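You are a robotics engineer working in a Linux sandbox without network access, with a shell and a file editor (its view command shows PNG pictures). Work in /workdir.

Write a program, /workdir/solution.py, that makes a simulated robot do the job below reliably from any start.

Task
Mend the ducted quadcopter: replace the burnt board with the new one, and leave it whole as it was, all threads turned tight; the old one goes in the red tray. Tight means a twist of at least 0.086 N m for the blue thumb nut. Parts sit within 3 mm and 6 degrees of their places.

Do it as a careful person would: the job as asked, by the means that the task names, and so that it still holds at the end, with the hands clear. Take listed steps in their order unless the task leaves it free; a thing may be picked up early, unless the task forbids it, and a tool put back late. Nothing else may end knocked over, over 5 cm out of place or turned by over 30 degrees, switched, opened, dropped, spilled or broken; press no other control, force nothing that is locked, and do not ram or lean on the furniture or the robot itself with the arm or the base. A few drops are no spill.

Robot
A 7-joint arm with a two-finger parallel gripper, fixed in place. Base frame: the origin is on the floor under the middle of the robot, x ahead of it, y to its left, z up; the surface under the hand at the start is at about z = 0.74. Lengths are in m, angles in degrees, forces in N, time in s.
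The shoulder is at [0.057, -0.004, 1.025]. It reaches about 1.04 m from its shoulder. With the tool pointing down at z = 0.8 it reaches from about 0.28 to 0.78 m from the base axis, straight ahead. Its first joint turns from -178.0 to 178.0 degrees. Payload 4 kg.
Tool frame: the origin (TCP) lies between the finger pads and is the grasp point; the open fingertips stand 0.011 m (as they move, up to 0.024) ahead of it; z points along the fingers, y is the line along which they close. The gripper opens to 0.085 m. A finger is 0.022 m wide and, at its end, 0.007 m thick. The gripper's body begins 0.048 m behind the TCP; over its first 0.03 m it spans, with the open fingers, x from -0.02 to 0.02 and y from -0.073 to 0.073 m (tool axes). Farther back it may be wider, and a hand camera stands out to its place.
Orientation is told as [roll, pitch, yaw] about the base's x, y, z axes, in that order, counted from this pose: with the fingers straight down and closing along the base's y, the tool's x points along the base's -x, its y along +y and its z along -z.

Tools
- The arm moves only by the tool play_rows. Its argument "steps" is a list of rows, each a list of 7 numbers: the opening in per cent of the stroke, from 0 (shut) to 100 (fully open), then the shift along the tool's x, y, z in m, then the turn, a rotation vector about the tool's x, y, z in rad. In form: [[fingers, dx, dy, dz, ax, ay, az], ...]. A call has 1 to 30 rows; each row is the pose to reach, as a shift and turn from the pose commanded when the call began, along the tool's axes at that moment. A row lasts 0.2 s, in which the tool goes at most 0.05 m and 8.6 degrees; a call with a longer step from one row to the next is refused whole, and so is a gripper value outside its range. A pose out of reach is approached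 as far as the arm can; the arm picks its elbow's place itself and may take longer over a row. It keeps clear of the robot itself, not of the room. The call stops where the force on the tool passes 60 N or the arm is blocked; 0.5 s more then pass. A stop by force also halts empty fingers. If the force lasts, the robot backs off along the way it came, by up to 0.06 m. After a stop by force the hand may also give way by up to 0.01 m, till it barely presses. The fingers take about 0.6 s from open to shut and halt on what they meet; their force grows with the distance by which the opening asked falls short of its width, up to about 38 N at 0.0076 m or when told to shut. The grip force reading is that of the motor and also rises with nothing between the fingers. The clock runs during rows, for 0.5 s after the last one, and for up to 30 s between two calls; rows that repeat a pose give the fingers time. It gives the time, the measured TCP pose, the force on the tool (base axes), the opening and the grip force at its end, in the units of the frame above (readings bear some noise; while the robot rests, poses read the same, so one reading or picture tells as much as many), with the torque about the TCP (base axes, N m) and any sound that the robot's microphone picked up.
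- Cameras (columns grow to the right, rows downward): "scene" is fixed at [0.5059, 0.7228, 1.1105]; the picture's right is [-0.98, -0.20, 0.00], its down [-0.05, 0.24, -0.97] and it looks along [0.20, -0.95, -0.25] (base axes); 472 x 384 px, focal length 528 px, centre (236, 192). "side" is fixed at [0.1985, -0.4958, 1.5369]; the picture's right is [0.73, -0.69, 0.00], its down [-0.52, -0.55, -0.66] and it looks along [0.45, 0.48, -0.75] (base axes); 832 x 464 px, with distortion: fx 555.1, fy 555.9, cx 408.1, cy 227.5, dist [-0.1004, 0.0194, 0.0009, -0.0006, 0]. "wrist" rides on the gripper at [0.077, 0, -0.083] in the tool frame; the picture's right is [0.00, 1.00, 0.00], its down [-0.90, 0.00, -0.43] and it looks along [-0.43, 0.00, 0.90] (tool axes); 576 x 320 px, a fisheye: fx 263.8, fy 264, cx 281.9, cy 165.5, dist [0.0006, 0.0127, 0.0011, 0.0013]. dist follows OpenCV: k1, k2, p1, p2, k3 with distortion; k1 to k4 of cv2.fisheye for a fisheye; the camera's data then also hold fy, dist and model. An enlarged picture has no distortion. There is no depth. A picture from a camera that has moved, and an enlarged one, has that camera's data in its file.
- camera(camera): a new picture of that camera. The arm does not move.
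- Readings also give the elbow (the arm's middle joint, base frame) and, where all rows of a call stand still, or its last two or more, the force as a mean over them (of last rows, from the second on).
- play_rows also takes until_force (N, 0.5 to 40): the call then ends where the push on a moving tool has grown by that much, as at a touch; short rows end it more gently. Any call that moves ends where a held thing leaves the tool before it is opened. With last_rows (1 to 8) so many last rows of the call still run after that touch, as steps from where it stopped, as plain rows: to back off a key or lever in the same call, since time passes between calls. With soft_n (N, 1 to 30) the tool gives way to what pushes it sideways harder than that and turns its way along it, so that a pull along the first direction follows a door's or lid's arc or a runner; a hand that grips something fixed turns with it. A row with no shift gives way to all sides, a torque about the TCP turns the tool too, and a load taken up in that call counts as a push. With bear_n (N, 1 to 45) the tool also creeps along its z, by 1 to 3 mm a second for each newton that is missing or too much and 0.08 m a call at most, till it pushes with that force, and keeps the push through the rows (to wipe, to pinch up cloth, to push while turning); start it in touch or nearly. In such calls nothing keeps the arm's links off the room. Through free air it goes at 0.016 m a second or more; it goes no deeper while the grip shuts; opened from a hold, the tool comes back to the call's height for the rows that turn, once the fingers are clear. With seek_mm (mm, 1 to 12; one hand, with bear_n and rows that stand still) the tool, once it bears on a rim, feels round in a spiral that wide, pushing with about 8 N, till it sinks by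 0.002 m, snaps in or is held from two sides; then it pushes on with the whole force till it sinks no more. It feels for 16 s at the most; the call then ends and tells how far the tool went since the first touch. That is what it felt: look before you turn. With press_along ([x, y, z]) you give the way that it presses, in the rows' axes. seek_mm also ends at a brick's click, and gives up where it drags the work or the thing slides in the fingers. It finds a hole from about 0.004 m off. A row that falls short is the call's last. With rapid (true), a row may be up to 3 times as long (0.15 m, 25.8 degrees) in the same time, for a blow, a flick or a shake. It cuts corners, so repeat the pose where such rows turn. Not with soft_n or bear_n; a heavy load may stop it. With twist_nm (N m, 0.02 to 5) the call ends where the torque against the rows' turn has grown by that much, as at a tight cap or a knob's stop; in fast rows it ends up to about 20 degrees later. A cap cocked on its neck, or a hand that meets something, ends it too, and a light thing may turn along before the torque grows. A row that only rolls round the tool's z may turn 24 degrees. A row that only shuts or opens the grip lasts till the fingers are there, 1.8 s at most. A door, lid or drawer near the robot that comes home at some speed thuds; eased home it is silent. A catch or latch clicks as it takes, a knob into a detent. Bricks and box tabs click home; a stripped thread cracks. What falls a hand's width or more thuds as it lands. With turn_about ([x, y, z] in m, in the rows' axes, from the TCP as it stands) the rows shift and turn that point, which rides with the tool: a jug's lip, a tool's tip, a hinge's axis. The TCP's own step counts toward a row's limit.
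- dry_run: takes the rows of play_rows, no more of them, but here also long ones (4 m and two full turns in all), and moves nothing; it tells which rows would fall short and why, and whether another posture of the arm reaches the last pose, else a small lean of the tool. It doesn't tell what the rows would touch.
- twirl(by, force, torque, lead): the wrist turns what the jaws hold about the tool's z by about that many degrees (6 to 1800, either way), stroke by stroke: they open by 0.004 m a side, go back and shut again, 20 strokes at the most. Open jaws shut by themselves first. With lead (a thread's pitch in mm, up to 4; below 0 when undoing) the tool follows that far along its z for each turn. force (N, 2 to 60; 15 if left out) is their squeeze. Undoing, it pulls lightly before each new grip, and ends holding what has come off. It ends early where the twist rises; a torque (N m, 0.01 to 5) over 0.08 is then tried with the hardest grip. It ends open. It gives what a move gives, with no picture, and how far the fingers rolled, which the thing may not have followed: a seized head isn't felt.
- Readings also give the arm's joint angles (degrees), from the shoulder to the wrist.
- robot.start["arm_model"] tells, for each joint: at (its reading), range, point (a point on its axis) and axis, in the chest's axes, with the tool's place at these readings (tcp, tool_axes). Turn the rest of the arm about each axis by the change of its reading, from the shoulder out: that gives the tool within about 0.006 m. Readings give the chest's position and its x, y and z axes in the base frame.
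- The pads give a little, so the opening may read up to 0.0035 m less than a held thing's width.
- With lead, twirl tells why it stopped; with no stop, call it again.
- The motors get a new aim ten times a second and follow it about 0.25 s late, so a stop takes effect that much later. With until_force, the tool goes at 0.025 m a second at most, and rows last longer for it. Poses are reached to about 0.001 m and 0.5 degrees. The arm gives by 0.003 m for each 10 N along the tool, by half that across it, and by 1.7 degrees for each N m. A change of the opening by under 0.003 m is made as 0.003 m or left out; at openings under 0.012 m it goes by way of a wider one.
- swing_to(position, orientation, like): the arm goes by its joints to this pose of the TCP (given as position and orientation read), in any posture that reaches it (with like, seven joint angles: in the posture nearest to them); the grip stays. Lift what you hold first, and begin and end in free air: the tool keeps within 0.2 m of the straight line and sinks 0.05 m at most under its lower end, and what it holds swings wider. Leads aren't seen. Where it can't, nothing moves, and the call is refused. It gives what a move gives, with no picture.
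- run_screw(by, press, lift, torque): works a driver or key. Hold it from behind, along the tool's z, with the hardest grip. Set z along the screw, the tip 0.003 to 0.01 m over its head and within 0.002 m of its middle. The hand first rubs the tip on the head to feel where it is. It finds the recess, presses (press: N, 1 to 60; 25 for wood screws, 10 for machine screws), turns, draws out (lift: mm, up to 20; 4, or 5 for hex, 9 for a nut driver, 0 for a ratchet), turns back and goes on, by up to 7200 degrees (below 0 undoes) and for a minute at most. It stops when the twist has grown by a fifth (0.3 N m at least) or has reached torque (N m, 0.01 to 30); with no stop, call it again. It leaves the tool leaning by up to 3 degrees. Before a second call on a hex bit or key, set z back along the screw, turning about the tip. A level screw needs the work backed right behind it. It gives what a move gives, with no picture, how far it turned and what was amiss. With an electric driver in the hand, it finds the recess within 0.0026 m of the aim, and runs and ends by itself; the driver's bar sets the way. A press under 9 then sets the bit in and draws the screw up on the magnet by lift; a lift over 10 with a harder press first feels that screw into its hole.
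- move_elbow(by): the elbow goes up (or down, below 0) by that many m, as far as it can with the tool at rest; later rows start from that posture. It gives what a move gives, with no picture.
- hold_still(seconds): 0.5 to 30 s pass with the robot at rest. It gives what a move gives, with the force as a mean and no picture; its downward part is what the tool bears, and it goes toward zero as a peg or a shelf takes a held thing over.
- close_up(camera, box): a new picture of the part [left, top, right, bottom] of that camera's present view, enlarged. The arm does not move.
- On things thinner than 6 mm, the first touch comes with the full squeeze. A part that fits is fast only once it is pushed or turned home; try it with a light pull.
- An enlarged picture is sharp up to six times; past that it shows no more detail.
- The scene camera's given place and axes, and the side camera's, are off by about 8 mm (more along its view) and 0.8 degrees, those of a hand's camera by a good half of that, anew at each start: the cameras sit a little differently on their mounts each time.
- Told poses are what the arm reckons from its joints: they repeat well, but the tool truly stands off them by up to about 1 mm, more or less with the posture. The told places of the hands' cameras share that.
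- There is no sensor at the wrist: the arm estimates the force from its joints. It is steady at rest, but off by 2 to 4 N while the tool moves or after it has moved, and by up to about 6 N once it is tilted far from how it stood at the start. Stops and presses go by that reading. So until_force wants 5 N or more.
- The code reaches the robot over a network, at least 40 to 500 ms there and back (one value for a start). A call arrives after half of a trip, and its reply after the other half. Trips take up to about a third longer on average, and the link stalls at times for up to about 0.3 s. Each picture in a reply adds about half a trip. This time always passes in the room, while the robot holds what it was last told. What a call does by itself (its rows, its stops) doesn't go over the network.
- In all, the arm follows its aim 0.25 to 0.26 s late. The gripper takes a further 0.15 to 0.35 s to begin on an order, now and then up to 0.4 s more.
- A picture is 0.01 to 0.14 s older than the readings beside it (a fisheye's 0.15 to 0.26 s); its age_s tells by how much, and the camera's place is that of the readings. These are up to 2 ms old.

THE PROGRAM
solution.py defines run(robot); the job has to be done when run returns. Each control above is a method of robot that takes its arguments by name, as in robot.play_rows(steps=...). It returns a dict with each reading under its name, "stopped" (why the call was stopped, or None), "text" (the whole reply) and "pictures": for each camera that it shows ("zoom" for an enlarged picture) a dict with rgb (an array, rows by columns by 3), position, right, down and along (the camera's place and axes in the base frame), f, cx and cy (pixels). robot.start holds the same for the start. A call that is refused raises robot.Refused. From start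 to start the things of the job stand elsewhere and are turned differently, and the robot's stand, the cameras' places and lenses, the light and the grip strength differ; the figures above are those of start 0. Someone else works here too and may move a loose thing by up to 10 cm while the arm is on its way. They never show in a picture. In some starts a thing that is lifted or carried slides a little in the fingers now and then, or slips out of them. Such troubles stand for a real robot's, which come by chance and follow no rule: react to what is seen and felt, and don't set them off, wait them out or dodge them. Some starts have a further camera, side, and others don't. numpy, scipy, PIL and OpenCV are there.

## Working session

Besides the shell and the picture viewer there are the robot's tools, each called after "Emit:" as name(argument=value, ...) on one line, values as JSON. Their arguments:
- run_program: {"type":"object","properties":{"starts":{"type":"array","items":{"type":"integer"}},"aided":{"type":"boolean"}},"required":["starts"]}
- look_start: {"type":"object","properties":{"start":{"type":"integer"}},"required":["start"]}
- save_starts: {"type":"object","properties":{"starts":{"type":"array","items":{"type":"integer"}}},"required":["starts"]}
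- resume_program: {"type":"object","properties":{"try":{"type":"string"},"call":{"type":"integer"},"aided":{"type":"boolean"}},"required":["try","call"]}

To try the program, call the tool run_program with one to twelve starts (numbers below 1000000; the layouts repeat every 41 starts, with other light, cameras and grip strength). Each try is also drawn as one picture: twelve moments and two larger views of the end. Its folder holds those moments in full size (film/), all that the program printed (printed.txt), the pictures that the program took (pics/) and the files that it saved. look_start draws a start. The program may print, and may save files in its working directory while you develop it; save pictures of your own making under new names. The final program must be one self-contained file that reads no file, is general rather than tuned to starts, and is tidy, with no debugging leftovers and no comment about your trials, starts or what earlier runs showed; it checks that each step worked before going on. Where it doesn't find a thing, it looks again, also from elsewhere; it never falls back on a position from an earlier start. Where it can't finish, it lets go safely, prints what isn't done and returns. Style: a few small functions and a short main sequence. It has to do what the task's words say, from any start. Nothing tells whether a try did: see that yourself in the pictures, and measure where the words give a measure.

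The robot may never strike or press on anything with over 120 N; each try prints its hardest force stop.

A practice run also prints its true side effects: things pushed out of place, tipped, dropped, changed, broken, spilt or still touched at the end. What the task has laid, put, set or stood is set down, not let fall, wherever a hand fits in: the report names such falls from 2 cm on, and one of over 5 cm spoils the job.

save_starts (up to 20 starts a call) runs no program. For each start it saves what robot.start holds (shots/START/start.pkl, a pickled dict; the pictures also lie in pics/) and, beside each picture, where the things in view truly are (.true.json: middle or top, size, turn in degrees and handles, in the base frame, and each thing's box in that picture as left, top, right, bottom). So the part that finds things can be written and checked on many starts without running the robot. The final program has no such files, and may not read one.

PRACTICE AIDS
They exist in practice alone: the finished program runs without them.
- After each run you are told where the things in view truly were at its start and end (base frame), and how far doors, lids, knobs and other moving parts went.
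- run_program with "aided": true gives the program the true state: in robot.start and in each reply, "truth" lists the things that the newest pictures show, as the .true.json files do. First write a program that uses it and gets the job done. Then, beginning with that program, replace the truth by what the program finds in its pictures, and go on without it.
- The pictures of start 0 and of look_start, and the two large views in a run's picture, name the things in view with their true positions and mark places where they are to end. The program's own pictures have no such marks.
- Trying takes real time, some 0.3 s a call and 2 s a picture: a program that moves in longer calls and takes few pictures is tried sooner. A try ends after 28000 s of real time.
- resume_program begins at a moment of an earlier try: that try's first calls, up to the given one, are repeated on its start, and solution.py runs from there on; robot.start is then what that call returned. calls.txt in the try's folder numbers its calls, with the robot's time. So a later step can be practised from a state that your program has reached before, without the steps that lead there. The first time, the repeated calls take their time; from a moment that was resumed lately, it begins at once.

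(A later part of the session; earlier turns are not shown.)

```bash
cd /workdir; ls; ls dev; wc -l dev/core.py; sed -n 1,330p dev/core.py
```

```text
dev
pics
runs
shots
solution.py
start0
ba.py
ba2.py
base.py
build.py
cal0.pkl
cal1.pkl
cal2.pkl
chk.py
core.py
core_v1.py
digest.py
e1.py
e2.py
e3.py
e4.py
e5.py
e6.py
e7.py
e8.py
ed.py
geo.py
hooks.py
mont.py
nutR.pkl
off.py
show.py
t_nut.py
t_nut2.py
x1.py
x2.py
x3.py
1009 dev/core.py
"""Mends the ducted quadcopter: nut off, canopy off, boards swapped, canopy on, nut tight.

Lengths are in mm and angles in degrees; a pose is a 4 x 4 matrix.
The hand's frame lies at the TCP, with z up the arm and x toward the camera.
The drone's frame lies in the middle of its top plate, with x toward the tail.
A part's frame lies in the middle of its underside and, once fitted, runs as the drone's.
"""
from contextlib import suppress
from dataclasses import dataclass, field
from itertools import product

import cv2
import numpy as np
from numpy.lib.stride_tricks import sliding_window_view
from numpy.linalg import inv, norm
from scipy.ndimage import map_coordinates, maximum_position
from scipy.optimize import least_squares
from scipy.spatial.transform import Rotation

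TABLE = 740            # rough height of the table
STAND = 46.8           # the drone's plate over the table
CRUISE = 68            # the TCP over the plate while it travels
PITCH = 0.8            # of the nut's thread
TIGHT = 0.15           # N m
TOUCH = 7              # N
TRIES = 8
CELL = 3               # of the map of the table
MAP = np.arange(-900, 900, CELL)
LIGHT, WARM, COLD, RED, BLUE = range(5)
ANY_WAY = (0, 45, -45, 90, -90)
FREE, LEVEL, FLAT = (3, 3, 3, 4, 4, 4), (3, 3, 3, 0, 0, 4), (3, 3, 0, 0, 0, 4)


class Trouble(Exception):
    """A step did not work out."""


# ---------------------------------------------------------------- poses

def pose(x=0, y=0, z=0, roll=0, pitch=0, yaw=0):
    matrix = np.eye(4)
    matrix[:3, :3] = Rotation.from_euler('xyz', [roll, pitch, yaw], degrees=True).as_matrix()
    matrix[:3, 3] = x, y, z
    return matrix


def numbers(frame):
    return np.r_[frame[:3, 3], Rotation.from_matrix(frame[:3, :3]).as_euler('xyz', degrees=True)]


def unit(vectors):
    return vectors / norm(vectors, axis=-1, keepdims=True)


def placed(frame, points):
    return points @ frame[:3, :3].T + frame[:3, 3]


def raised(frame, by):
    return pose(z=by) @ frame


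def heading(frame):
    return np.degrees(np.arctan2(frame[1, 0], frame[0, 0]))


def bearing(frame):
    return np.degrees(np.arctan2(frame[1, 3], frame[0, 3]))


def tilt(frame):
    return np.degrees(np.arccos(np.clip(frame[2, 2], -1, 1)))


def level(frame):
    return pose(*frame[:3, 3], yaw=heading(frame))


def twist(hand):
    """How far the wrist is rolled from 'camera outward'; the joint ends near 180."""
    return heading(pose(yaw=-bearing(hand)) @ hand)


def gap(one, other):
    """Distance and angle between two poses."""
    change = inv(one) @ other
    return norm(change[:3, 3]), np.degrees(Rotation.from_matrix(change[:3, :3]).magnitude())


def between(start, roll, goal, share):
    """A pose on the way, which runs round the robot and unwinds the last joint from its roll."""
    ends = [np.r_[bearing(end), numbers(pose(yaw=-bearing(end)) @ end)] for end in (start, goal)]
    ends[0][-1] += 360 * round((roll - ends[0][-1]) / 360)
    around, *rest = ends[0] + share * (ends[1] - ends[0])
    return pose(yaw=around) @ pose(*rest)


# ---------------------------------------------------------------- what things look like

class Outline:
    """The edges of a thing, in groups that all have to show. A group has a row for each
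    point: x, y, z, the outward normal, the colour layer that is higher on the inside, and
    the height of a wall of that colour below it."""

    def __init__(self, *groups):
        rows = np.array(sum(groups, []))
        self.points, self.normals = rows[:, :3], rows[:, 3:5]
        self.layers, self.walls = rows[:, 5].astype(int), rows[:, 6]
        self.groups = np.repeat(range(len(groups)), [len(group) for group in groups])

    def silhouette(self, frame, eye):
        """Points, normals and tangents; a wall that faces the eye shows its foot."""
        points, normals, up = placed(frame, self.points), self.normals @ frame[:3, :2].T, frame[:3, 2]
        facing = ((eye - points) * normals).sum(1) > 0
        return points - np.outer(facing * self.walls, up), normals, np.cross(up, normals)

    def score(self, found):
        """The share of points found, in the group that has the least."""
        return min(np.bincount(self.groups, found) / np.bincount(self.groups))


class FallenNut(Outline):
    """The nut's bare silhouette when it has tipped over by that angle."""
    SECTORS = 48

    def __init__(self, fall):
        heights = np.linspace(0, 14, 57)
        radii = np.interp(heights, [4.6, 4.8, 5.5, 13.3, 14], [5, 8.2, 8.7, 8.7, 8.1])
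        super().__init__(*(ring(0, 0, z - 9.4, radius, BLUE, 90) for z, radius in zip(heights, radii)))
        self.points = placed(pose(pitch=fall), self.points)
        self.points[:, 2] -= self.points[:, 2].min()
        self.layers, self.groups = np.full(self.SECTORS, BLUE), np.zeros(self.SECTORS, int)

    def silhouette(self, frame, eye):
        points = placed(frame, self.points)
        ray = unit(eye - points.mean(0))
        side = unit(np.cross(ray, frame[:3, 0]))
        flat = (points - points.mean(0)) @ (side + 1j * np.cross(ray, side))
        sectors = np.rint(np.angle(flat) * self.SECTORS / (2 * np.pi)) % self.SECTORS
        edge = points[np.ravel(maximum_position(abs(flat), sectors, range(self.SECTORS)))]
        normals = unit(np.cross(np.roll(edge, -1, 0) - np.roll(edge, 1, 0), ray))
        return edge, normals, np.cross(ray, normals)


def ring(x, y, z, radius, layer, count=16, wall=0):
    """The rim of a disc or, with a radius below 0, of a hole."""
    angles = (np.arange(count) + 0.5) * 2 * np.pi / count
    return [[x + radius * np.cos(a), y + radius * np.sin(a), z,
             np.cos(a), np.sin(a), layer, wall] for a in angles]


def path(corners, z, layer, count=8, wall=0):
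    """Straight edges through corners, listed anticlockwise."""
    rows = []
    for start, end in zip(np.array(corners[:-1]), np.array(corners[1:])):
        dx, dy = (end - start) / norm(end - start)
        rows += [[*point, z, dy, -dx, layer, wall]
                 for point in np.linspace(start, end, count + 2)[1:-1]]
    return rows


def mirrored(rows):
    return rows + (np.array(rows) * [1, -1, 1, 1, -1, 1, 1]).tolist()


def box(x, y, half_x, half_y):
    return [(x + a * half_x, y + b * half_y)
            for a, b in ((1, 1), (-1, 1), (-1, -1), (1, -1), (1, 1))]


CORNERS = np.array(list(product((-1, 1), repeat=2)))
DUCTS = 56 * CORNERS
FRAME = Outline(sum((ring(*duct + 4.5 * corner, 0.5, 1.3, LIGHT, 8)
                     for duct in DUCTS for corner in CORNERS), [])
                + ring(-74, 0, 1.2, 2.65, LIGHT) + ring(76, 0, 1.2, 2.65, LIGHT))
BORE = ring(0, 0, 14, -3.3, COLD, 24)
NUT = Outline(BORE, BORE + ring(0, 0, 14, 8.05, COLD, 40), ring(0, 0, 13.3, 8.65, BLUE, 24, wall=7.9))
SHELL = (mirrored(path([(71.1, 0), (71.1, 9.1)], 3, RED, 4, wall=3)
                  + path([(71, 9.1), (31, 9.1)], 3, RED, 12, wall=3)
                  + path([(28.9, 11), (28.9, 25)], 22.4, RED, 6, wall=22.4)
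                  + path([(18, 25.6), (0, 25.6)], 26.5, RED, 4, wall=26.5)
                  + path([(2, 25.6), (-16, 25.6)], 27.6, RED, 4, wall=27.6)
                  + path([(-28.9, 25), (-28.9, 14)], 22.4, RED, 6, wall=22.4)
                  + path([(-32, 12.1), (-44, 12.1)], 20.4, RED, 6, wall=17)
                  + path([(-52, 9.1), (-65.2, 9.1), (-65.2, 0)], 3, RED, 4, wall=3)))
CANOPY = Outline(SHELL + ring(62, 0, 3, -2.9, RED, 12, wall=3)
                 + ring(-58, 0, 3, -2.4, RED, 8, wall=3))
WHOLE = Outline(SHELL, ring(62, 0, 17, 8, COLD, 24))
GROMMETS = sum((ring(*15.25 * corner, 9, radius, WARM, 12)
                for corner in CORNERS for radius in (3.85, -1.9)), [])
ARROW = path([(-18.95, 0), (-9.3, -7.28), (-9.3, 7.28), (-18.95, 0)], 7, LIGHT)
BOARD = Outline(GROMMETS + path(box(0, 0, 20, 20), 7, COLD), ARROW)
TRAY = Outline(path(box(0, 0, 49, 59), 25, RED, 12, wall=25))


@dataclass(eq=False)
class Rest:
    """One way for a part to lie."""
    outline: Outline
    headings: range = range(1)   # that look different
    turns: tuple = ()            # headings of the hand that can hold it
    slack: tuple = FREE          # how freely a picture may move and turn it
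    enough: float = 0.5          # the score by which it is known


@dataclass(eq=False)
class Part:
    name: str
    rests: list                  # upright first
    hue: float
    area: float                  # of that hue, seen from above
    radius: float
    width: float = 0             # between the jaws
    tips: float = 1              # the fingertips over the underside, when held
    leeway: float = 0            # how far off its middle it may be held for fitting
    place: np.ndarray = field(default_factory=pose)
    pins: float = 12.3           # what it has to clear on its way into place
    burnt: bool = None           # tells the two boards apart
    pose: np.ndarray = None      # where it was last seen
    held: np.ndarray = None      # its pose in the hand
    fallen: int = 0              # which of its rests it has

    @property
    def rest(self):
        return self.rests[self.fallen]

    @property
    def outline(self):
        return self.rest.outline


# ---------------------------------------------------------------- pictures

def project(lens, points):
    """Pixels of points that are given in the camera's frame."""
    x, y, z = np.moveaxis(points, -1, 0)
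    scale = 1 / np.maximum(z, 1)
    if lens.get('model') == 'fisheye':
        off_axis = np.hypot(x, y) + 1e-9
        angle = np.arctan2(off_axis, z)
        scale = angle * np.polyval([*lens['dist'][::-1], 1], angle ** 2) / off_axis
    return np.stack([lens['cx'] + lens['f'] * scale * x,
                     lens['cy'] + lens.get('fy', lens['f']) * scale * y], -1)


class View:
    """A picture of the hand camera and the pose that the hand had."""

    def __init__(self, picture, hand, mount):
        self.lens, self.hand, self.camera = picture, hand, hand @ mount
        self.rgb = picture['rgb'].astype(np.float32) / 255
        soft = cv2.GaussianBlur(self.rgb, (0, 0), 1)
        warm = soft[..., 0] - soft[..., 2]
        red = warm / (soft.sum(2) + 0.3)
        self.layers = np.dstack([soft.min(2), warm, -warm, red, -red])

    def pixels(self, points):
        return project(self.lens, placed(inv(self.camera), points))

    def from_above(self, image, xs, ys, z):
        """The image laid out on a level grid, indexed by x and y."""
        grid = np.stack(np.broadcast_arrays(xs[:, None], ys, z), -1)
        return cv2.remap(image, self.pixels(grid).astype(np.float32), None, cv2.INTER_LINEAR)

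    def edges(self, shape, frame, reach):
        """Seeks each edge point across its edge. Gives which are found and a function
        that tells by how many mm the outline misses them when it has another pose."""
        eye = self.camera[:3, 3]
        points, normals, tangents = shape.silhouette(frame, eye)
        at = self.pixels(points)
        along = self.pixels(points + 0.1 * tangents) - at
        across = along[:, ::-1] * [1, -1] / norm(along, axis=1, keepdims=True)
        across *= np.sign(((self.pixels(points + 0.1 * normals) - at) * across).sum(1))[:, None]
        pixel = np.median(0.1 / norm(along, axis=1))
        span = max(2, round(reach / pixel))
        u, v = (at + np.arange(-span - 1, span + 2)[:, None, None] * across).T
        layer = np.broadcast_to(shape.layers[:, None], u.shape)
        profile = map_coordinates(self.layers, [v, u, layer], order=1, cval=np.nan)
        drop = np.nan_to_num(profile[:, :-2] - profile[:, 2:])
        best = drop[:, 1:-1].argmax(1) + 1
        before, peak, after = (drop[np.arange(len(at)), best + k] for k in (-1, 0, 1))
        found = peak > np.maximum(0.025, np.maximum(before, after))
        offset = best - span + 0.5 * (before - after) / np.minimum(before - 2 * peak + after, -1e-6)
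        seen, local = at + offset[:, None] * across, placed(inv(frame), points)
        return found, lambda other: (
            pixel * ((self.pixels(placed(other, local)) - seen) * across).sum(1)[found])


def softened(errors, scale):
    """Shrinks the errors that are large, so that stray edges count for little."""
    return scale * np.sign(errors) * np.sqrt(np.log1p((errors / scale) ** 2))


def fit(view, shape, guess, slack):
    """Moves an outline onto the picture's edges; gives its pose and its score."""
    change = np.zeros(6)
    for reach in (3, 2, 1.2, 0.6, 0.6):
        found, misses = view.edges(shape, guess @ pose(*change * slack), reach)
        change = least_squares(
            lambda c: np.r_[softened(misses(guess @ pose(*c * slack)), reach / 4), 0.2 * c],
            change, max_nfev=12).x
    return guess @ pose(*change * slack), shape.score(found)


def best_fit(view, shape, guesses, slack=FREE):
    return max((fit(view, shape, guess, slack) for guess in guesses), key=lambda result: result[1])


def search(view, shape, guess, headings, span=30):
    """Slides and turns an outline over the picture; gives the likeliest poses."""
    eye, height = view.camera[:3, 3], guess[2, 3] + shape.points[:, 2].mean()
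    half = int(span + 1.5 * norm(shape.points[:, :2], axis=1).max())
    steps = np.arange(-half, half + 0.5, 0.5)
    flat = view.from_above(view.layers, guess[0, 3] + steps, guess[1, 3] + steps, height)
    slope = np.stack(np.gradient(cv2.GaussianBlur(flat, (0, 0), 1.6)[::2, ::2], axis=(0, 1)))
    slope /= norm(slope, axis=0) + 0.03
    windows = sliding_window_view(slope.transpose(3, 0, 1, 2).copy(), (2 * span + 1,) * 2, (2, 3))
    weights = -1 / np.sqrt(np.bincount(shape.groups))[shape.groups, None]
    matches = []
    for yaw in headings:
        turned = guess @ pose(yaw=yaw)
        points, normals, _ = shape.silhouette(turned, eye)
        points = eye + (points - eye) * (height - eye[2]) / (points[:, 2:] - eye[2])
        cells = np.rint(points[:, :2] - guess[:2, 3]).astype(int) + half - span
        i, j = cells.clip(0, 2 * (half - span)).T
        match = np.tensordot((normals[:, :2] * weights).astype(np.float32),
                             windows[shape.layers, :, i, j], 2)
        x, y = np.unravel_index(match.argmax(), match.shape)
        matches.append((match.max(), pose(x - span, y - span) @ turned))
    peaks = [match for k, match in enumerate(matches)
```

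```bash
cd /workdir; sed -n 330,680p dev/core.py
```

```text
    peaks = [match for k, match in enumerate(matches)
             if match[0] >= max(matches[k - 1][0], matches[(k + 1) % len(matches)][0])]
    return [frame for _, frame in sorted(peaks, key=lambda match: -match[0])[:4]]


def colours(view, z):
    """Hue, saturation and value on the map of the table, for things at height z."""
    darkest = view.rgb.min(2)
    white = np.median(view.rgb[darkest >= np.percentile(darkest, 70)], axis=0)
    return cv2.split(cv2.cvtColor(view.from_above(view.rgb / white, MAP, MAP, z), cv2.COLOR_RGB2HSV))


def blobs(view, part, z):
    """Places within reach that have the part's colour and about its size, likeliest first."""
    hue, saturation, value = colours(view, z + part.outline.points[:, 2].mean())
    spread, least = (20, 0.14) if 180 < part.hue < 300 else (14, 0.25)
    mask = (abs((hue - part.hue + 180) % 360 - 180) < spread) & (saturation > least) & (value > 0.25)
    mask = cv2.morphologyEx(mask.astype(np.uint8), cv2.MORPH_CLOSE, np.ones((5, 5)))
    _, _, stats, middles = cv2.connectedComponentsWithStats(mask)
    misfits = abs(np.log(stats[:, cv2.CC_STAT_AREA] * CELL ** 2 / part.area))
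    places = MAP[0] + CELL * middles[:, ::-1]
    sideways = abs(view.pixels(np.insert(places, 2, z, axis=1))[:, 0] - view.lens['cx'])
    return [pose(*places[i], z, yaw=bearing(pose(*places[i]))) for i in misfits.argsort()
            if misfits[i] < 2 and 280 < norm(places[i]) < 880 and sideways[i] < 220][:6]


# ---------------------------------------------------------------- the arm

def fingertips(opening):
    """How far the fingertips stand below the TCP."""
    return np.interp(opening, [0, 17, 40.5, 51, 64, 85], [24, 24.3, 22.5, 20.9, 18, 11.1])


def hand_points(opening):
    """Corners of the fingers, knuckles, body and camera in the hand's frame."""
    inner = opening / 2
    corners = [(11, inner, 0), (11, inner + 7, 0), (11, inner + 13, 7), (14, inner + 31, 42),
               (19, 67, 95)]
    points = [(a * x, b * y, z) for x, y, z in corners for a in (-1, 0, 1) for b in (-1, 1)]
    points += [(x, y, 100) for x in (-53, 97) for y in (-22, 22)]
    return np.array(points) - [0, 0, fingertips(opening)]


def spare_reach(hand):
    return 735 - norm(placed(hand, np.array([0, 0, 309.5])) - [60, 0, 1025])


class Arm:
    def __init__(self, robot):
        self.robot, self.opening, self.holding = robot, 85, False
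        self.read(robot.start)
        self.lens = lens = robot.start['pictures']['wrist']
        camera = pose(*1000 * np.array(lens['position']))
        axes = np.c_[lens['right'], lens['down'], lens['along']]
        camera[:3, :3] = Rotation.from_matrix(axes).as_matrix()
        self.mount = inv(self.hand) @ camera

    def read(self, reply):
        self.hand = pose(*1000 * np.array(reply['position']), *reply['orientation']) @ pose(yaw=180)
        self.width, self.stopped = 1000 * reply['grip_width'], reply['stopped'] or ''
        self.roll = reply['joint angles'][-1]

    def call(self, name, **arguments):
        try:
            self.read(getattr(self.robot, name)(**arguments))
        except self.robot.Refused as refusal:
            raise Trouble(refusal) from refusal

    def swing(self, goal):
        """Brings the arm to a pose with its elbow up and its wrist unwound."""
        *position, roll, pitch, yaw = numbers(goal @ pose(yaw=180))
        self.call('swing_to', position=[float(p / 1000) for p in position],
                  orientation=[float(roll), float(pitch), float(yaw)],
                  like=[float(bearing(goal)), 25, 0, 80, 0, 75, 0])

    def move(self, goal, step=30, **guard):
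        """Goes to a pose; with a guard, tells whether it touched something on the way."""
        while True:
            way = [between(self.hand, self.roll, goal, share) for share in np.linspace(0, 1, 9)]
            length, angle = 8 * np.max([gap(*pair) for pair in zip(way, way[1:])], axis=0)
            count = int(max(length / step, angle / 7.5)) + 1
            rows = []
            for k in range(min(count, 22)):
                change = inv(self.hand) @ between(self.hand, self.roll, goal, (k + 1) / count)
                turn = Rotation.from_matrix(change[:3, :3]).as_rotvec()
                row = np.r_[change[:3, 3] / 1000, turn] * [1, -1, -1, 1, -1, -1]
                rows.append([self.opening / 0.85, *row.tolist()])
            expected = self.hand @ change
            self.call('play_rows', steps=rows, **guard)
            if self.holding and self.width < 5:
                self.holding = False
                raise Trouble('the part slipped out of the fingers')
            if self.stopped and not guard:
                raise Trouble(self.stopped)
            if not self.stopped and gap(self.hand, expected)[0] > 8:
                raise Trouble('the arm fell short of its goal')
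            if self.stopped or count == len(rows):
                return bool(self.stopped)

    def feel(self, goal, step=2, force=TOUCH):
        return self.move(goal, step, until_force=force)

    def grip(self, opening):
        self.opening, self.holding = opening, False
        self.call('play_rows', steps=[[opening / 0.85, 0, 0, 0, 0, 0, 0]] * 4)

    def picture(self):
        return View(self.robot.camera(camera='wrist')['pictures']['wrist'], self.hand, self.mount)

    def close_up(self, points):
        """An enlarged picture of as much of these points as is in view."""
        pixels = project(self.lens, placed(inv(self.hand @ self.mount), points))
        size = self.lens['rgb'].shape[1::-1]
        middle = np.clip((pixels.max(0) + pixels.min(0)) / 2, 0, size)
        half = np.maximum(np.ptp(pixels, axis=0) / 2 + 4, 40)
        corners = np.clip([middle - half, middle + half], 0, size).astype(int)
        reply = self.robot.close_up(camera='wrist', box=corners.ravel().tolist())
        return View(reply['pictures']['zoom'], self.hand, self.mount)


# ---------------------------------------------------------------- finding things

class Job:
    """The arm, the parts and what is known of where they are."""

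    def __init__(self, robot):
        self.arm = Arm(robot)
        self.drone = None
        self.bare = np.zeros((len(MAP), len(MAP)), bool)
        board = [Rest(BOARD, range(0, 360, 5), (0, 90, -90, 180))]
        canopy = [Rest(CANOPY, range(0, 360, 3), (0, 180))]
        nut = [Rest(NUT, range(1), ANY_WAY, LEVEL, 0.62),
               Rest(FallenNut(54), range(0, 360, 10), (0, 180), FLAT, 0.8),
               Rest(FallenNut(90), range(0, 360, 10), (0, 180), FLAT, 0.8),
               Rest(FallenNut(180), range(1), ANY_WAY, FLAT, 0.8)]
        self.old = Part('burnt board', board, 226, 1200, 29, width=40, burnt=True)
        self.new = Part('new board', board, 226, 1200, 29, width=40, leeway=8, burnt=False)
        self.canopy = Part('canopy', canopy, 22, 4000, 72, width=50.6, tips=4, leeway=10)
        self.nut = Part('nut', nut, 215, 350, 10, width=17.5, tips=1.5, leeway=8,
                        place=pose(62, 0, 3), pins=9)
        self.tray = Part('tray', [Rest(TRAY, range(-90, 90, 3), slack=FLAT)], 358, 13000, 78)

    @property
    def table(self):
        return TABLE if self.drone is None else self.drone[2, 3] - STAND

    def aloft(self, hand):
        """That pose of the hand, drawn back along the fingers to the travelling height."""
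        return hand @ pose(z=max(0, self.table + STAND + CRUISE - hand[2, 3]) / hand[2, 2])

    def travel(self, goal):
        for stop in (self.aloft(self.arm.hand), self.aloft(goal), goal):
            if max(gap(self.arm.hand, stop)) > 2:
                self.arm.move(stop)


def look(arm, points, frame, margin):
    """A close-up of these points of a thing, with a margin all round."""
    return arm.close_up(np.vstack([placed(frame, points) + [*margin * c, 0] for c in CORNERS]))


def is_burnt(view, board):
    """Whether the board's plug is much darker than its white arrow."""
    u, v = view.pixels(placed(board, np.array([[15.8, 0, 9], [-12.5, 0, 7]]))).T
    plug, arrow = map_coordinates(view.layers[..., LIGHT], [v, u], order=1)
    return plug < 0.5 * arrow


def recognise(view, part, guesses, allowance=0):
    """Notes how a part lies if it shows at one of the guesses, which are given by rest.
    An upright outline has inner edges too, so its score counts for more."""
    sightings = []
    for fallen, frames in guesses.items():
        rest = part.rests[fallen]
        frame, quality = best_fit(view, rest.outline, frames, rest.slack)
        if quality >= rest.enough - allowance and part.burnt in (None, is_burnt(view, frame)):
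            sightings.append((quality + 0.4 * (not fallen), fallen, frame))
    if not sightings:
        return False
    _, part.fallen, frame = max(sightings)
    if tilt(frame) < 2.5:
        frame, _ = fit(view, part.outline, level(frame), np.minimum(part.rest.slack, LEVEL))
    part.pose = frame
    return True


def spot(arm, part, guess):
    """Looks for the part round a rough place, however it lies."""
    view = look(arm, np.zeros(3), guess, part.radius + 25)
    guesses = [search(view, rest.outline, guess, rest.headings) for rest in part.rests]
    return recognise(view, part, dict(enumerate(guesses)))


def see(arm, part):
    """Looks whether the part is still about where it was, and takes its pose anew."""
    view = look(arm, part.outline.points, part.pose, 8)
    return recognise(view, part, dict.fromkeys((0, part.fallen), [part.pose]), 0.1)


def lookout(around, radius):
    return pose(yaw=around) @ pose(radius, 0, TABLE + 300, pitch=-15)


def survey(job):
    """A wide picture; what it shows of bare table goes into the map."""
    view = job.arm.picture()
    _, saturation, value = colours(view, job.table)
    job.bare |= (saturation < 0.12) & (value > 0.65)
    return view


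def whereabouts(job, part, view):
    """Where the part may lie: on the table, or at some height on the drone."""
    yield from blobs(view, part, job.table)
    for height in (STAND, STAND - 25, STAND + 25) if part.width else ():
        for guess in blobs(view, part, job.table + height):
            if norm((guess - job.drone)[:2, 3]) < 125:
                yield guess


def locate(job, part):
    """Seeks a part from where the hand is, and then from several places high up."""
    for stop in [None, *product((0, 20, -20), (600, 480)), (0, 380), (45, 480), (-45, 480)]:
        if stop:
            job.travel(lookout(bearing(job.drone) + stop[0], stop[1]))
        if any(spot(job.arm, part, guess) for guess in whereabouts(job, part, survey(job))):
            return
    raise Trouble(f'the {part.name} is nowhere to be seen')


def seek_frame(arm, guess):
    """The frame's pose from the heads of its screws, or None if they do not show."""
    view = look(arm, FRAME.points, guess, 15)
    for height in (0, -6, 6):
        guesses = search(view, FRAME, raised(guess, height), range(-4, 5), 15)
        frame, quality = best_fit(view, FRAME, guesses)
        if quality > 0.65:
            return frame
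    return None


def find_drone(job):
    arm, first = job.arm, bearing(job.arm.hand)
    whole = Part('quadcopter', [Rest(WHOLE, range(0, 360, 3))], 22, 4000, 72)
    with suppress(Trouble):
        arm.swing(lookout(first, 500))
    for around in first + np.array([0, 30, -30, 60, -60, 100, -100]):
        arm.move(lookout(np.clip(around, -170, 170), 500))
        for guess in blobs(survey(job), whole, TABLE + STAND):
            if spot(arm, whole, guess) and (frame := seek_frame(arm, whole.pose)) is not None:
                job.drone = level(frame)
                return
    raise Trouble('the quadcopter is nowhere to be seen')


def see_drone(job):
    """Takes the drone's pose anew from where the hand is; the arm errs with its posture."""
    view = look(job.arm, FRAME.points, job.drone, 8)
    frame, quality = fit(view, FRAME, job.drone, (2, 2, 1, 0, 0, 1))
    if quality < 0.25:
        raise Trouble('the frame does not show')
    job.drone = level(frame)


def calibrate(job):
    """Finds how the camera sits on the hand, from views all round and a touch on the canopy."""
    arm, sightings = job.arm, []
    for x, y, yaw in ((0, -15, 80), (0, 15, -80), (-60, 0, 0), (-10, 0, 0)):
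        job.travel(job.drone @ pose(x, y, CRUISE + 10, yaw=yaw))
        if (frame := seek_frame(arm, job.drone)) is not None:
            sightings.append((arm.hand, inv(arm.hand @ arm.mount) @ frame))
    if len(sightings) < 3:
        raise Trouble('the frame does not show')

    def unpack(c):
        return arm.mount @ pose(*c[:6]), job.drone @ pose(*c[6:9], yaw=c[9])

    def misses(c):
        mount, drone = unpack(c)
        errors = [numbers(inv(drone) @ hand @ mount @ seen) for hand, seen in sightings]
        return np.r_[np.ravel(errors * np.repeat([1, 3], 3)), c[:6] * np.repeat([0.05, 1], 3)]

    arm.mount, job.drone = unpack(least_squares(misses, np.zeros(10), loss='soft_l1').x)
    arm.grip(12)
    roof = job.drone @ pose(z=30 + fingertips(12))
    job.travel(raised(roof, 30))
    if not arm.feel(raised(roof, -30), 1.5):
        raise Trouble('the fingers did not meet the canopy')
    error = arm.hand[2, 3] - roof[2, 3]
    arm.mount, job.drone = raised(arm.mount, error), raised(job.drone, error)
    arm.move(job.aloft(arm.hand))
    arm.grip(85)
    for part in (job.nut, job.canopy, job.old):
        part.pose = job.drone @ part.place


def get_bearings(job):
    find_drone(job)
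    calibrate(job)
    job.travel(lookout(bearing(job.drone), 600))
    locate(job, job.new)
    locate(job, job.tray)
    job.travel(lookout(bearing(job.drone), 450))
    survey(job)


# ---------------------------------------------------------------- picking up and setting down

def clearance(job, part, points):
    """How near points come to the ducts, the leaflet behind the tail, or other parts."""
    x, y, z = placed(inv(job.drone), points).T
    leaflet = max(100, (inv(job.drone) @ part.pose)[0, 3] + 32) + 0.55 * (z + STAND)
    gaps = [leaflet - x] + [np.maximum(np.hypot(x - a, y - b) - 47, z) for a, b in DUCTS]
    for other in (job.tray, job.nut, job.canopy, job.new):
        if other is not part:
            local, size = placed(inv(other.pose), points), abs(other.outline.points).max(0)
            gaps.append((abs(local) - size).max(1))
    return np.min(gaps)


def fittable(job, part, held):
    """Whether a part that is held like this can go straight into its place."""
    hand = job.drone @ part.place @ inv(held)
    tips = placed(inv(held), np.array([0, 0, -fingertips(part.width)]))
    return (not part.fallen and abs(tips[:2]).max() < part.leeway and tilt(held) < 11
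            and abs(twist(hand)) < 135 and (tilt(held) < 2 or spare_reach(job.aloft(hand)) > 8))


def grasps(part):
    """Ways to hold a part: the hand's heading on it, offset along it and lean."""
    offsets = (0, 7, -7, 14, -14) if part.radius > 20 else (0,)
    return product(part.rest.turns, offsets, (0, 9, -9, 18, -18))


def choose_grasp(job, part, ways, shunned):
    """The hand's pose in the part's frame: clear of other things, within reach, and plain."""
    points, options = hand_points(part.width + 8), []
    for turn, offset, lean in ways:
        tips = pose(offset, 0, part.tips + 11 * abs(np.sin(np.radians(lean))), pitch=lean)
        grasp = pose(yaw=turn) @ tips @ pose(z=fingertips(part.width))
        grasp[2, 3] += max(0, job.table + 1.5 - placed(part.pose @ grasp, points)[:, 2].min())
        hand = part.pose @ grasp
        way = np.vstack([placed(hand @ pose(z=back), points) for back in (0, 15, 30, 45)])
        reach = min(spare_reach(job.aloft(hand)), spare_reach(raised(hand, 50)))
        cost = (3 * max(0, 6 - clearance(job, part, way))
                + 3 * max(0, 8 - reach) + 3 * max(0, abs(twist(hand)) - 150)
                + 0.3 * abs(offset) + 0.3 * abs(lean) + 0.01 * abs(turn) + grasp[2, 3]
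                + 4 * (not fittable(job, part, inv(grasp))) + 10 * shunned.count(turn % 180))
        options.append((cost, turn, grasp))
    return min(options, key=lambda option: option[0])[1:]
```

```bash
cd /workdir; sed -n 680,1010p dev/core.py; cat dev/build.py
```

```text
def check_grip(job, part):
    """Takes the part's pose in the hand anew, as it may have slid; tells whether it shows."""
    if part.fallen:
        return False
    arm = job.arm
    expected = arm.hand @ part.held
    view = look(arm, part.outline.points, expected, 10)
    frame, quality = fit(view, part.outline, expected, (1, 1, 1, 0.2, 0.2, 1))
    if quality < 0.45 or gap(frame, expected)[0] > 1.5:
        guesses = [expected, *search(view, part.outline, expected, [0], 15)]
        frame, quality = best_fit(view, part.outline, guesses)
    if quality > 0.4:
        part.held = inv(arm.hand) @ frame
    return quality > 0.4


def pinch_crosswise(job, part, grasp):
    """Centres a round part under the hand, where there is room to turn."""
    arm, points = job.arm, hand_points(part.width + 8)
    way = [part.pose @ grasp @ pose(yaw=yaw) for yaw in
           np.linspace(0, -np.copysign(90, twist(arm.hand)), 5)]
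    if tilt(way[0]) > 4 or min(clearance(job, part, placed(hand, points)) for hand in way) < 3:
        return
    arm.feel(way[-1])
    arm.grip(0)
    aside = (inv(arm.hand) @ part.pose)[1, 3]
    part.pose[:3, 3] -= aside * arm.hand[:3, 1]
    arm.grip(part.width + 8)
    arm.feel(part.pose @ grasp)


def lift(job, part):
    """Raises the gripped part off its pins, or out from under the ducts and up past them."""
    arm = job.arm
    points = placed(inv(job.drone) @ arm.hand @ part.held, part.outline.points)
    for duct in DUCTS if points[:, 2].max() < -10 else ():
        away = points[:, :2] - duct
        if (short := 52 - norm(away, axis=1).min()) > 0:
            shift = job.drone[:3, :2] @ away.mean(0) * short / norm(away.mean(0))
            arm.feel(pose(*shift) @ raised(arm.hand, 2))
    arm.move(raised(arm.hand, max(16, 10 - points[:, 2].min())), 4)


def pick_up(job, part, ways=None):
    arm, shunned = job.arm, []
    for _ in range(TRIES):
        turn, grasp = choose_grasp(job, part, ways or grasps(part), shunned)
        job.travel(job.aloft(part.pose @ grasp))
        arm.grip(part.width + 8)
        if not see(arm, part):
            locate(job, part)
            ways = None
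            continue
        arm.feel(part.pose @ grasp @ pose(z=29 + 3 * (part is job.canopy)), 5)
        if not see(arm, part):
            spot(arm, part, part.pose)
            continue
        arm.feel(part.pose @ grasp @ pose(z=12), 5)
        arm.feel(part.pose @ grasp)
        if gap(arm.hand, part.pose @ grasp)[0] > 3:
            shunned.append(turn % 180)
            continue
        if part.outline is NUT:
            pinch_crosswise(job, part, grasp)
        arm.grip(0)
        if abs(arm.width - part.width) < 2.5:
            arm.holding, part.held = True, inv(arm.hand) @ part.pose
            lift(job, part)
            check_grip(job, part)
            return
        arm.grip(part.width + 12)
    raise Trouble(f'the {part.name} cannot be gripped')


def release(job, part):
    job.arm.grip(part.width + 8)
    part.pose, part.held = job.arm.hand @ part.held, None
    job.arm.move(job.aloft(job.arm.hand), 15)


def over(part, spot):
    """The hand's pose that stands the held part on a spot; the spot's heading is the hand's."""
    return spot @ pose(yaw=heading(part.held)) @ inv(part.held)


def set_down(job, part, spot, early=5):
    """Lowers the part till it stands and lets go; keeps hold if it touches too early."""
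    job.travel(job.aloft(over(part, spot)))
    job.arm.feel(raised(over(part, spot), 12), 5)
    check_grip(job, part)
    job.arm.feel(raised(over(part, spot), -6), 1.5)
    if job.arm.hand[2, 3] - over(part, spot)[2, 3] > early:
        return False
    release(job, part)
    part.pose = level(raised(part.pose, spot[2, 3] - part.pose[2, 3]))
    return True


def park(job, part, margin=25, across=False):
    """Stands the held part on bare table between the robot and the drone."""
    x, y = np.meshgrid(MAP, MAP, indexing='ij')
    room = CELL * cv2.distanceTransform(job.bare.astype(np.uint8), cv2.DIST_L2, 5)
    taken = [(job.drone, 125)] + [(other.pose, other.radius + 15) for other in
                                  (job.tray, job.nut, job.canopy, job.new) if other is not part]
    nose = (job.drone @ pose(-150))[:3, 3]
    for early in (5, 5, 60):
        for frame, radius in taken:
            room = np.minimum(room, np.hypot(x - frame[0, 3], y - frame[1, 3]) - radius)
        cost = (np.hypot(x - nose[0], y - nose[1])
                + 20 * np.maximum(0, part.radius + margin - room)
                + 20 * np.maximum(0, abs(np.hypot(x, y) - 520) - 150))
        spot = pose(x.flat[cost.argmin()], y.flat[cost.argmin()], job.table)
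        turn = 90 if across else -heading(part.held) / 2
        if set_down(job, part, spot @ pose(yaw=bearing(spot) + turn), early):
            return
        taken.append((spot, part.radius + 30))
    raise Trouble(f'there is no room for the {part.name}')


def tip_up(job, nut):
    """Turns a fallen nut toward upright, by a fifth of a turn: it is picked up with
    the hand leaning one way and let go with the hand leaning the other."""
    arm, tips = job.arm, pose(z=-fingertips(nut.width))
    way = (-heading(nut.held), -4, 30) if nut.rest.turns is ANY_WAY else (0, 0, 30)
    park(job, nut, 90, across=True)
    pick_up(job, nut, [way])
    if tilt(nut.held) < 25:
        return park(job, nut)
    arm.move(arm.hand @ tips @ pose(pitch=-72) @ inv(tips))
    arm.feel(raised(arm.hand, job.table + 18 - (arm.hand @ tips)[2, 3]), 5)
    arm.feel(raised(arm.hand, -18), 1)
    release(job, nut)
    job.travel(lookout(bearing(nut.pose), 420))
    locate(job, nut)


def in_tray(job, part):
    """Whether the part shows in the tray, from over the tray."""
    if not (see(job.arm, job.tray) and see(job.arm, part)):
        return False
    return abs((inv(job.tray.pose) @ part.pose)[:3, 3]).max() < 25


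def lay_in_tray(job, part):
    for _ in range(3):
        job.travel(job.aloft(over(part, job.tray.pose)))
        if not see(job.arm, job.tray):
            locate(job, job.tray)
        elif set_down(job, part, raised(job.tray.pose, 3)) and in_tray(job, part):
            return
        elif part.held is None:
            break
    raise Trouble(f'the {part.name} is not in the tray')


# ---------------------------------------------------------------- taking apart and fitting

def insert(job, part, depth):
    """Lines the held part up with its place and lowers it to that height over it."""
    arm = job.arm

    def goal(height):
        return raised(job.drone @ part.place @ inv(part.held), height)

    job.travel(job.aloft(goal(0)))
    for _ in range(3):
        arm.move(goal(part.pins + 7), 8)
        if not (check_grip(job, part) and fittable(job, part, part.held)):
            break
        see_drone(job)
        arm.move(goal(part.pins + 2), 2)
        arm.feel(goal(depth - 2), 1)
        if arm.hand[2, 3] < goal(depth + 2)[2, 3]:
            return
    raise Trouble(f'the {part.name} does not go into its place')


def in_place(job, part, depth=0):
    """Looks whether the part sits in its place, or at most that far above it."""
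    job.travel(job.aloft(job.drone @ part.place))
    see_drone(job)
    home = job.drone @ part.place
    part.pose = raised(home, depth)
    if not see(job.arm, part):
        locate(job, part)
        return False
    x, y, z, *angles = numbers(inv(home) @ part.pose)
    return np.hypot(x, y) < 2.2 and -2.5 < z < depth + 2.5 and norm(angles) < 4


def take_for_fitting(job, part):
    for _ in range(TRIES):
        pick_up(job, part)
        if fittable(job, part, part.held):
            return
        (tip_up if part.fallen else park)(job, part)
    raise Trouble(f'the {part.name} cannot be held for fitting')


def fit_part(job, part, depth=0):
    take_for_fitting(job, part)
    insert(job, part, depth)
    release(job, part)
    if not in_place(job, part, depth):
        raise Trouble(f'the {part.name} does not sit in its place')


def on_stud(job):
    return gap(job.nut.pose, job.drone @ job.nut.place)[0] < 10


def grip_nut(job, depth=0):
    """Grips the nut on its stud."""
    arm, nut = job.arm, job.nut
    grasp = nut.place @ pose(z=depth + 3.7 + fingertips(nut.width))
    job.travel(job.aloft(job.drone @ grasp))
    arm.grip(nut.width + 10)
    arm.feel(job.drone @ grasp @ pose(z=16), 5)
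    see_drone(job)
    arm.feel(job.drone @ grasp)
    arm.grip(0)
    if abs(arm.width - nut.width) > 2.5:
        arm.grip(nut.width + 10)
        job.travel(lookout(bearing(job.drone), 600))
        locate(job, nut)
        raise Trouble('the nut is not on its stud')


def turn_nut(job, way, sign, limits):
    """Twirls with one limit after the other, till the reply holds the sign that is waited for."""
    for limit in limits:
        job.arm.call('twirl', by=1440 * way, lead=PITCH * way, **limit)
        if sign in job.arm.stopped:
            return
    raise Trouble('the nut does not follow its thread')


def remove_nut(job):
    arm, nut = job.arm, job.nut
    if on_stud(job):
        grip_nut(job)
        turn_nut(job, -1, 'come off', [dict(force=35)] * 5)
        arm.grip(0)
        arm.holding, nut.held = True, pose(z=-5.7 - fingertips(nut.width))
        arm.move(raised(arm.hand, 16), 3)
        check_grip(job, nut)
    else:
        pick_up(job, nut)
    park(job, nut)


def remove_canopy(job):
    pick_up(job, job.canopy)
    park(job, job.canopy)


def remove_old_board(job):
    pick_up(job, job.old)
    if tilt(job.old.held) > 11:
        park(job, job.old)
        pick_up(job, job.old)
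    lay_in_tray(job, job.old)


def fit_new_board(job):
    fit_part(job, job.new)


def fit_canopy(job):
    fit_part(job, job.canopy)


def tighten_nut(job):
    arm, nut = job.arm, job.nut
    if not on_stud(job):
        fit_part(job, nut, 5.5)
    grip_nut(job, 5.5)
    for count in (4, 2):
        limits = [dict(force=25, torque=torque) for torque in [TIGHT] * count + [0.75 * TIGHT]]
        turn_nut(job, 1, 'torque asked for', limits)
    arm.grip(nut.width + 10)
    if not in_place(job, nut):
        remove_nut(job)
        raise Trouble('the nut did not run down to the canopy')


def let_go(job):
    """Sets down whatever is held and lifts the hand clear."""
    arm = job.arm
    for part in (job.nut, job.canopy, job.old, job.new):
        if part.held is not None and arm.holding:
            park(job, part)
        elif part.held is not None:
            part.pose, part.held = level(arm.hand @ part.held), None
            part.pose[2, 3] = job.table
    arm.grip(min(85, arm.width + 8))
    arm.move(job.aloft(arm.hand))


def persist(job, step):
    """Does a step, and does it again after a mishap."""
    for attempt in range(TRIES):
        try:
            if attempt:
                let_go(job)
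            return step(job)
        except Trouble as trouble:
            print(f'{step.__name__}: {trouble}')
    raise Trouble('too many mishaps')


STEPS = [get_bearings, remove_nut, remove_canopy, remove_old_board,
         fit_new_board, fit_canopy, tighten_nut]


def run(robot):
    job, to_do = Job(robot), list(STEPS)
    with suppress(Trouble):
        while to_do:
            persist(job, to_do[0])
            to_do.pop(0)
    with suppress(Trouble):
        persist(job, let_go)
        job.arm.move(raised(job.arm.hand, 80) if to_do else lookout(bearing(job.drone), 500))
    if to_do:
        print('Not done:', ', '.join(step.__name__ for step in to_do))
    else:
        print('The quadcopter is mended.')
"""python3 dev/build.py [clean] [last=STEP] [from=RUN_DIR:STEP] [save=0] [extra=FILE]"""
import sys, base64, zlib, pickle
a = dict(x.split('=') if '=' in x else (x, 1) for x in sys.argv[1:])
src = open('/workdir/dev/core.py').read()
if 'clean' not in a:
    st = first = None
    if 'from' in a:
        d, first = a['from'].split(':'); raw = open(f'{d}/state_{first}.pkl', 'rb').read()
        st = base64.b64encode(zlib.compress(raw)).decode(); print('resume at call', pickle.loads(raw)['calls'])
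    src += f"\nSAVE = {a.get('save', 1)}\nSTATE = {st!r}\nFIRST = {first!r}\nLAST = {a.get('last')!r}\n" + open('/workdir/dev/hooks.py').read()
    if 'extra' in a: src += open(a['extra']).read().replace('DROP_LIST', a.get('drops', '[]'))
open('/workdir/solution.py', 'w').write(src); compile(src, 'solution.py', 'exec')
```

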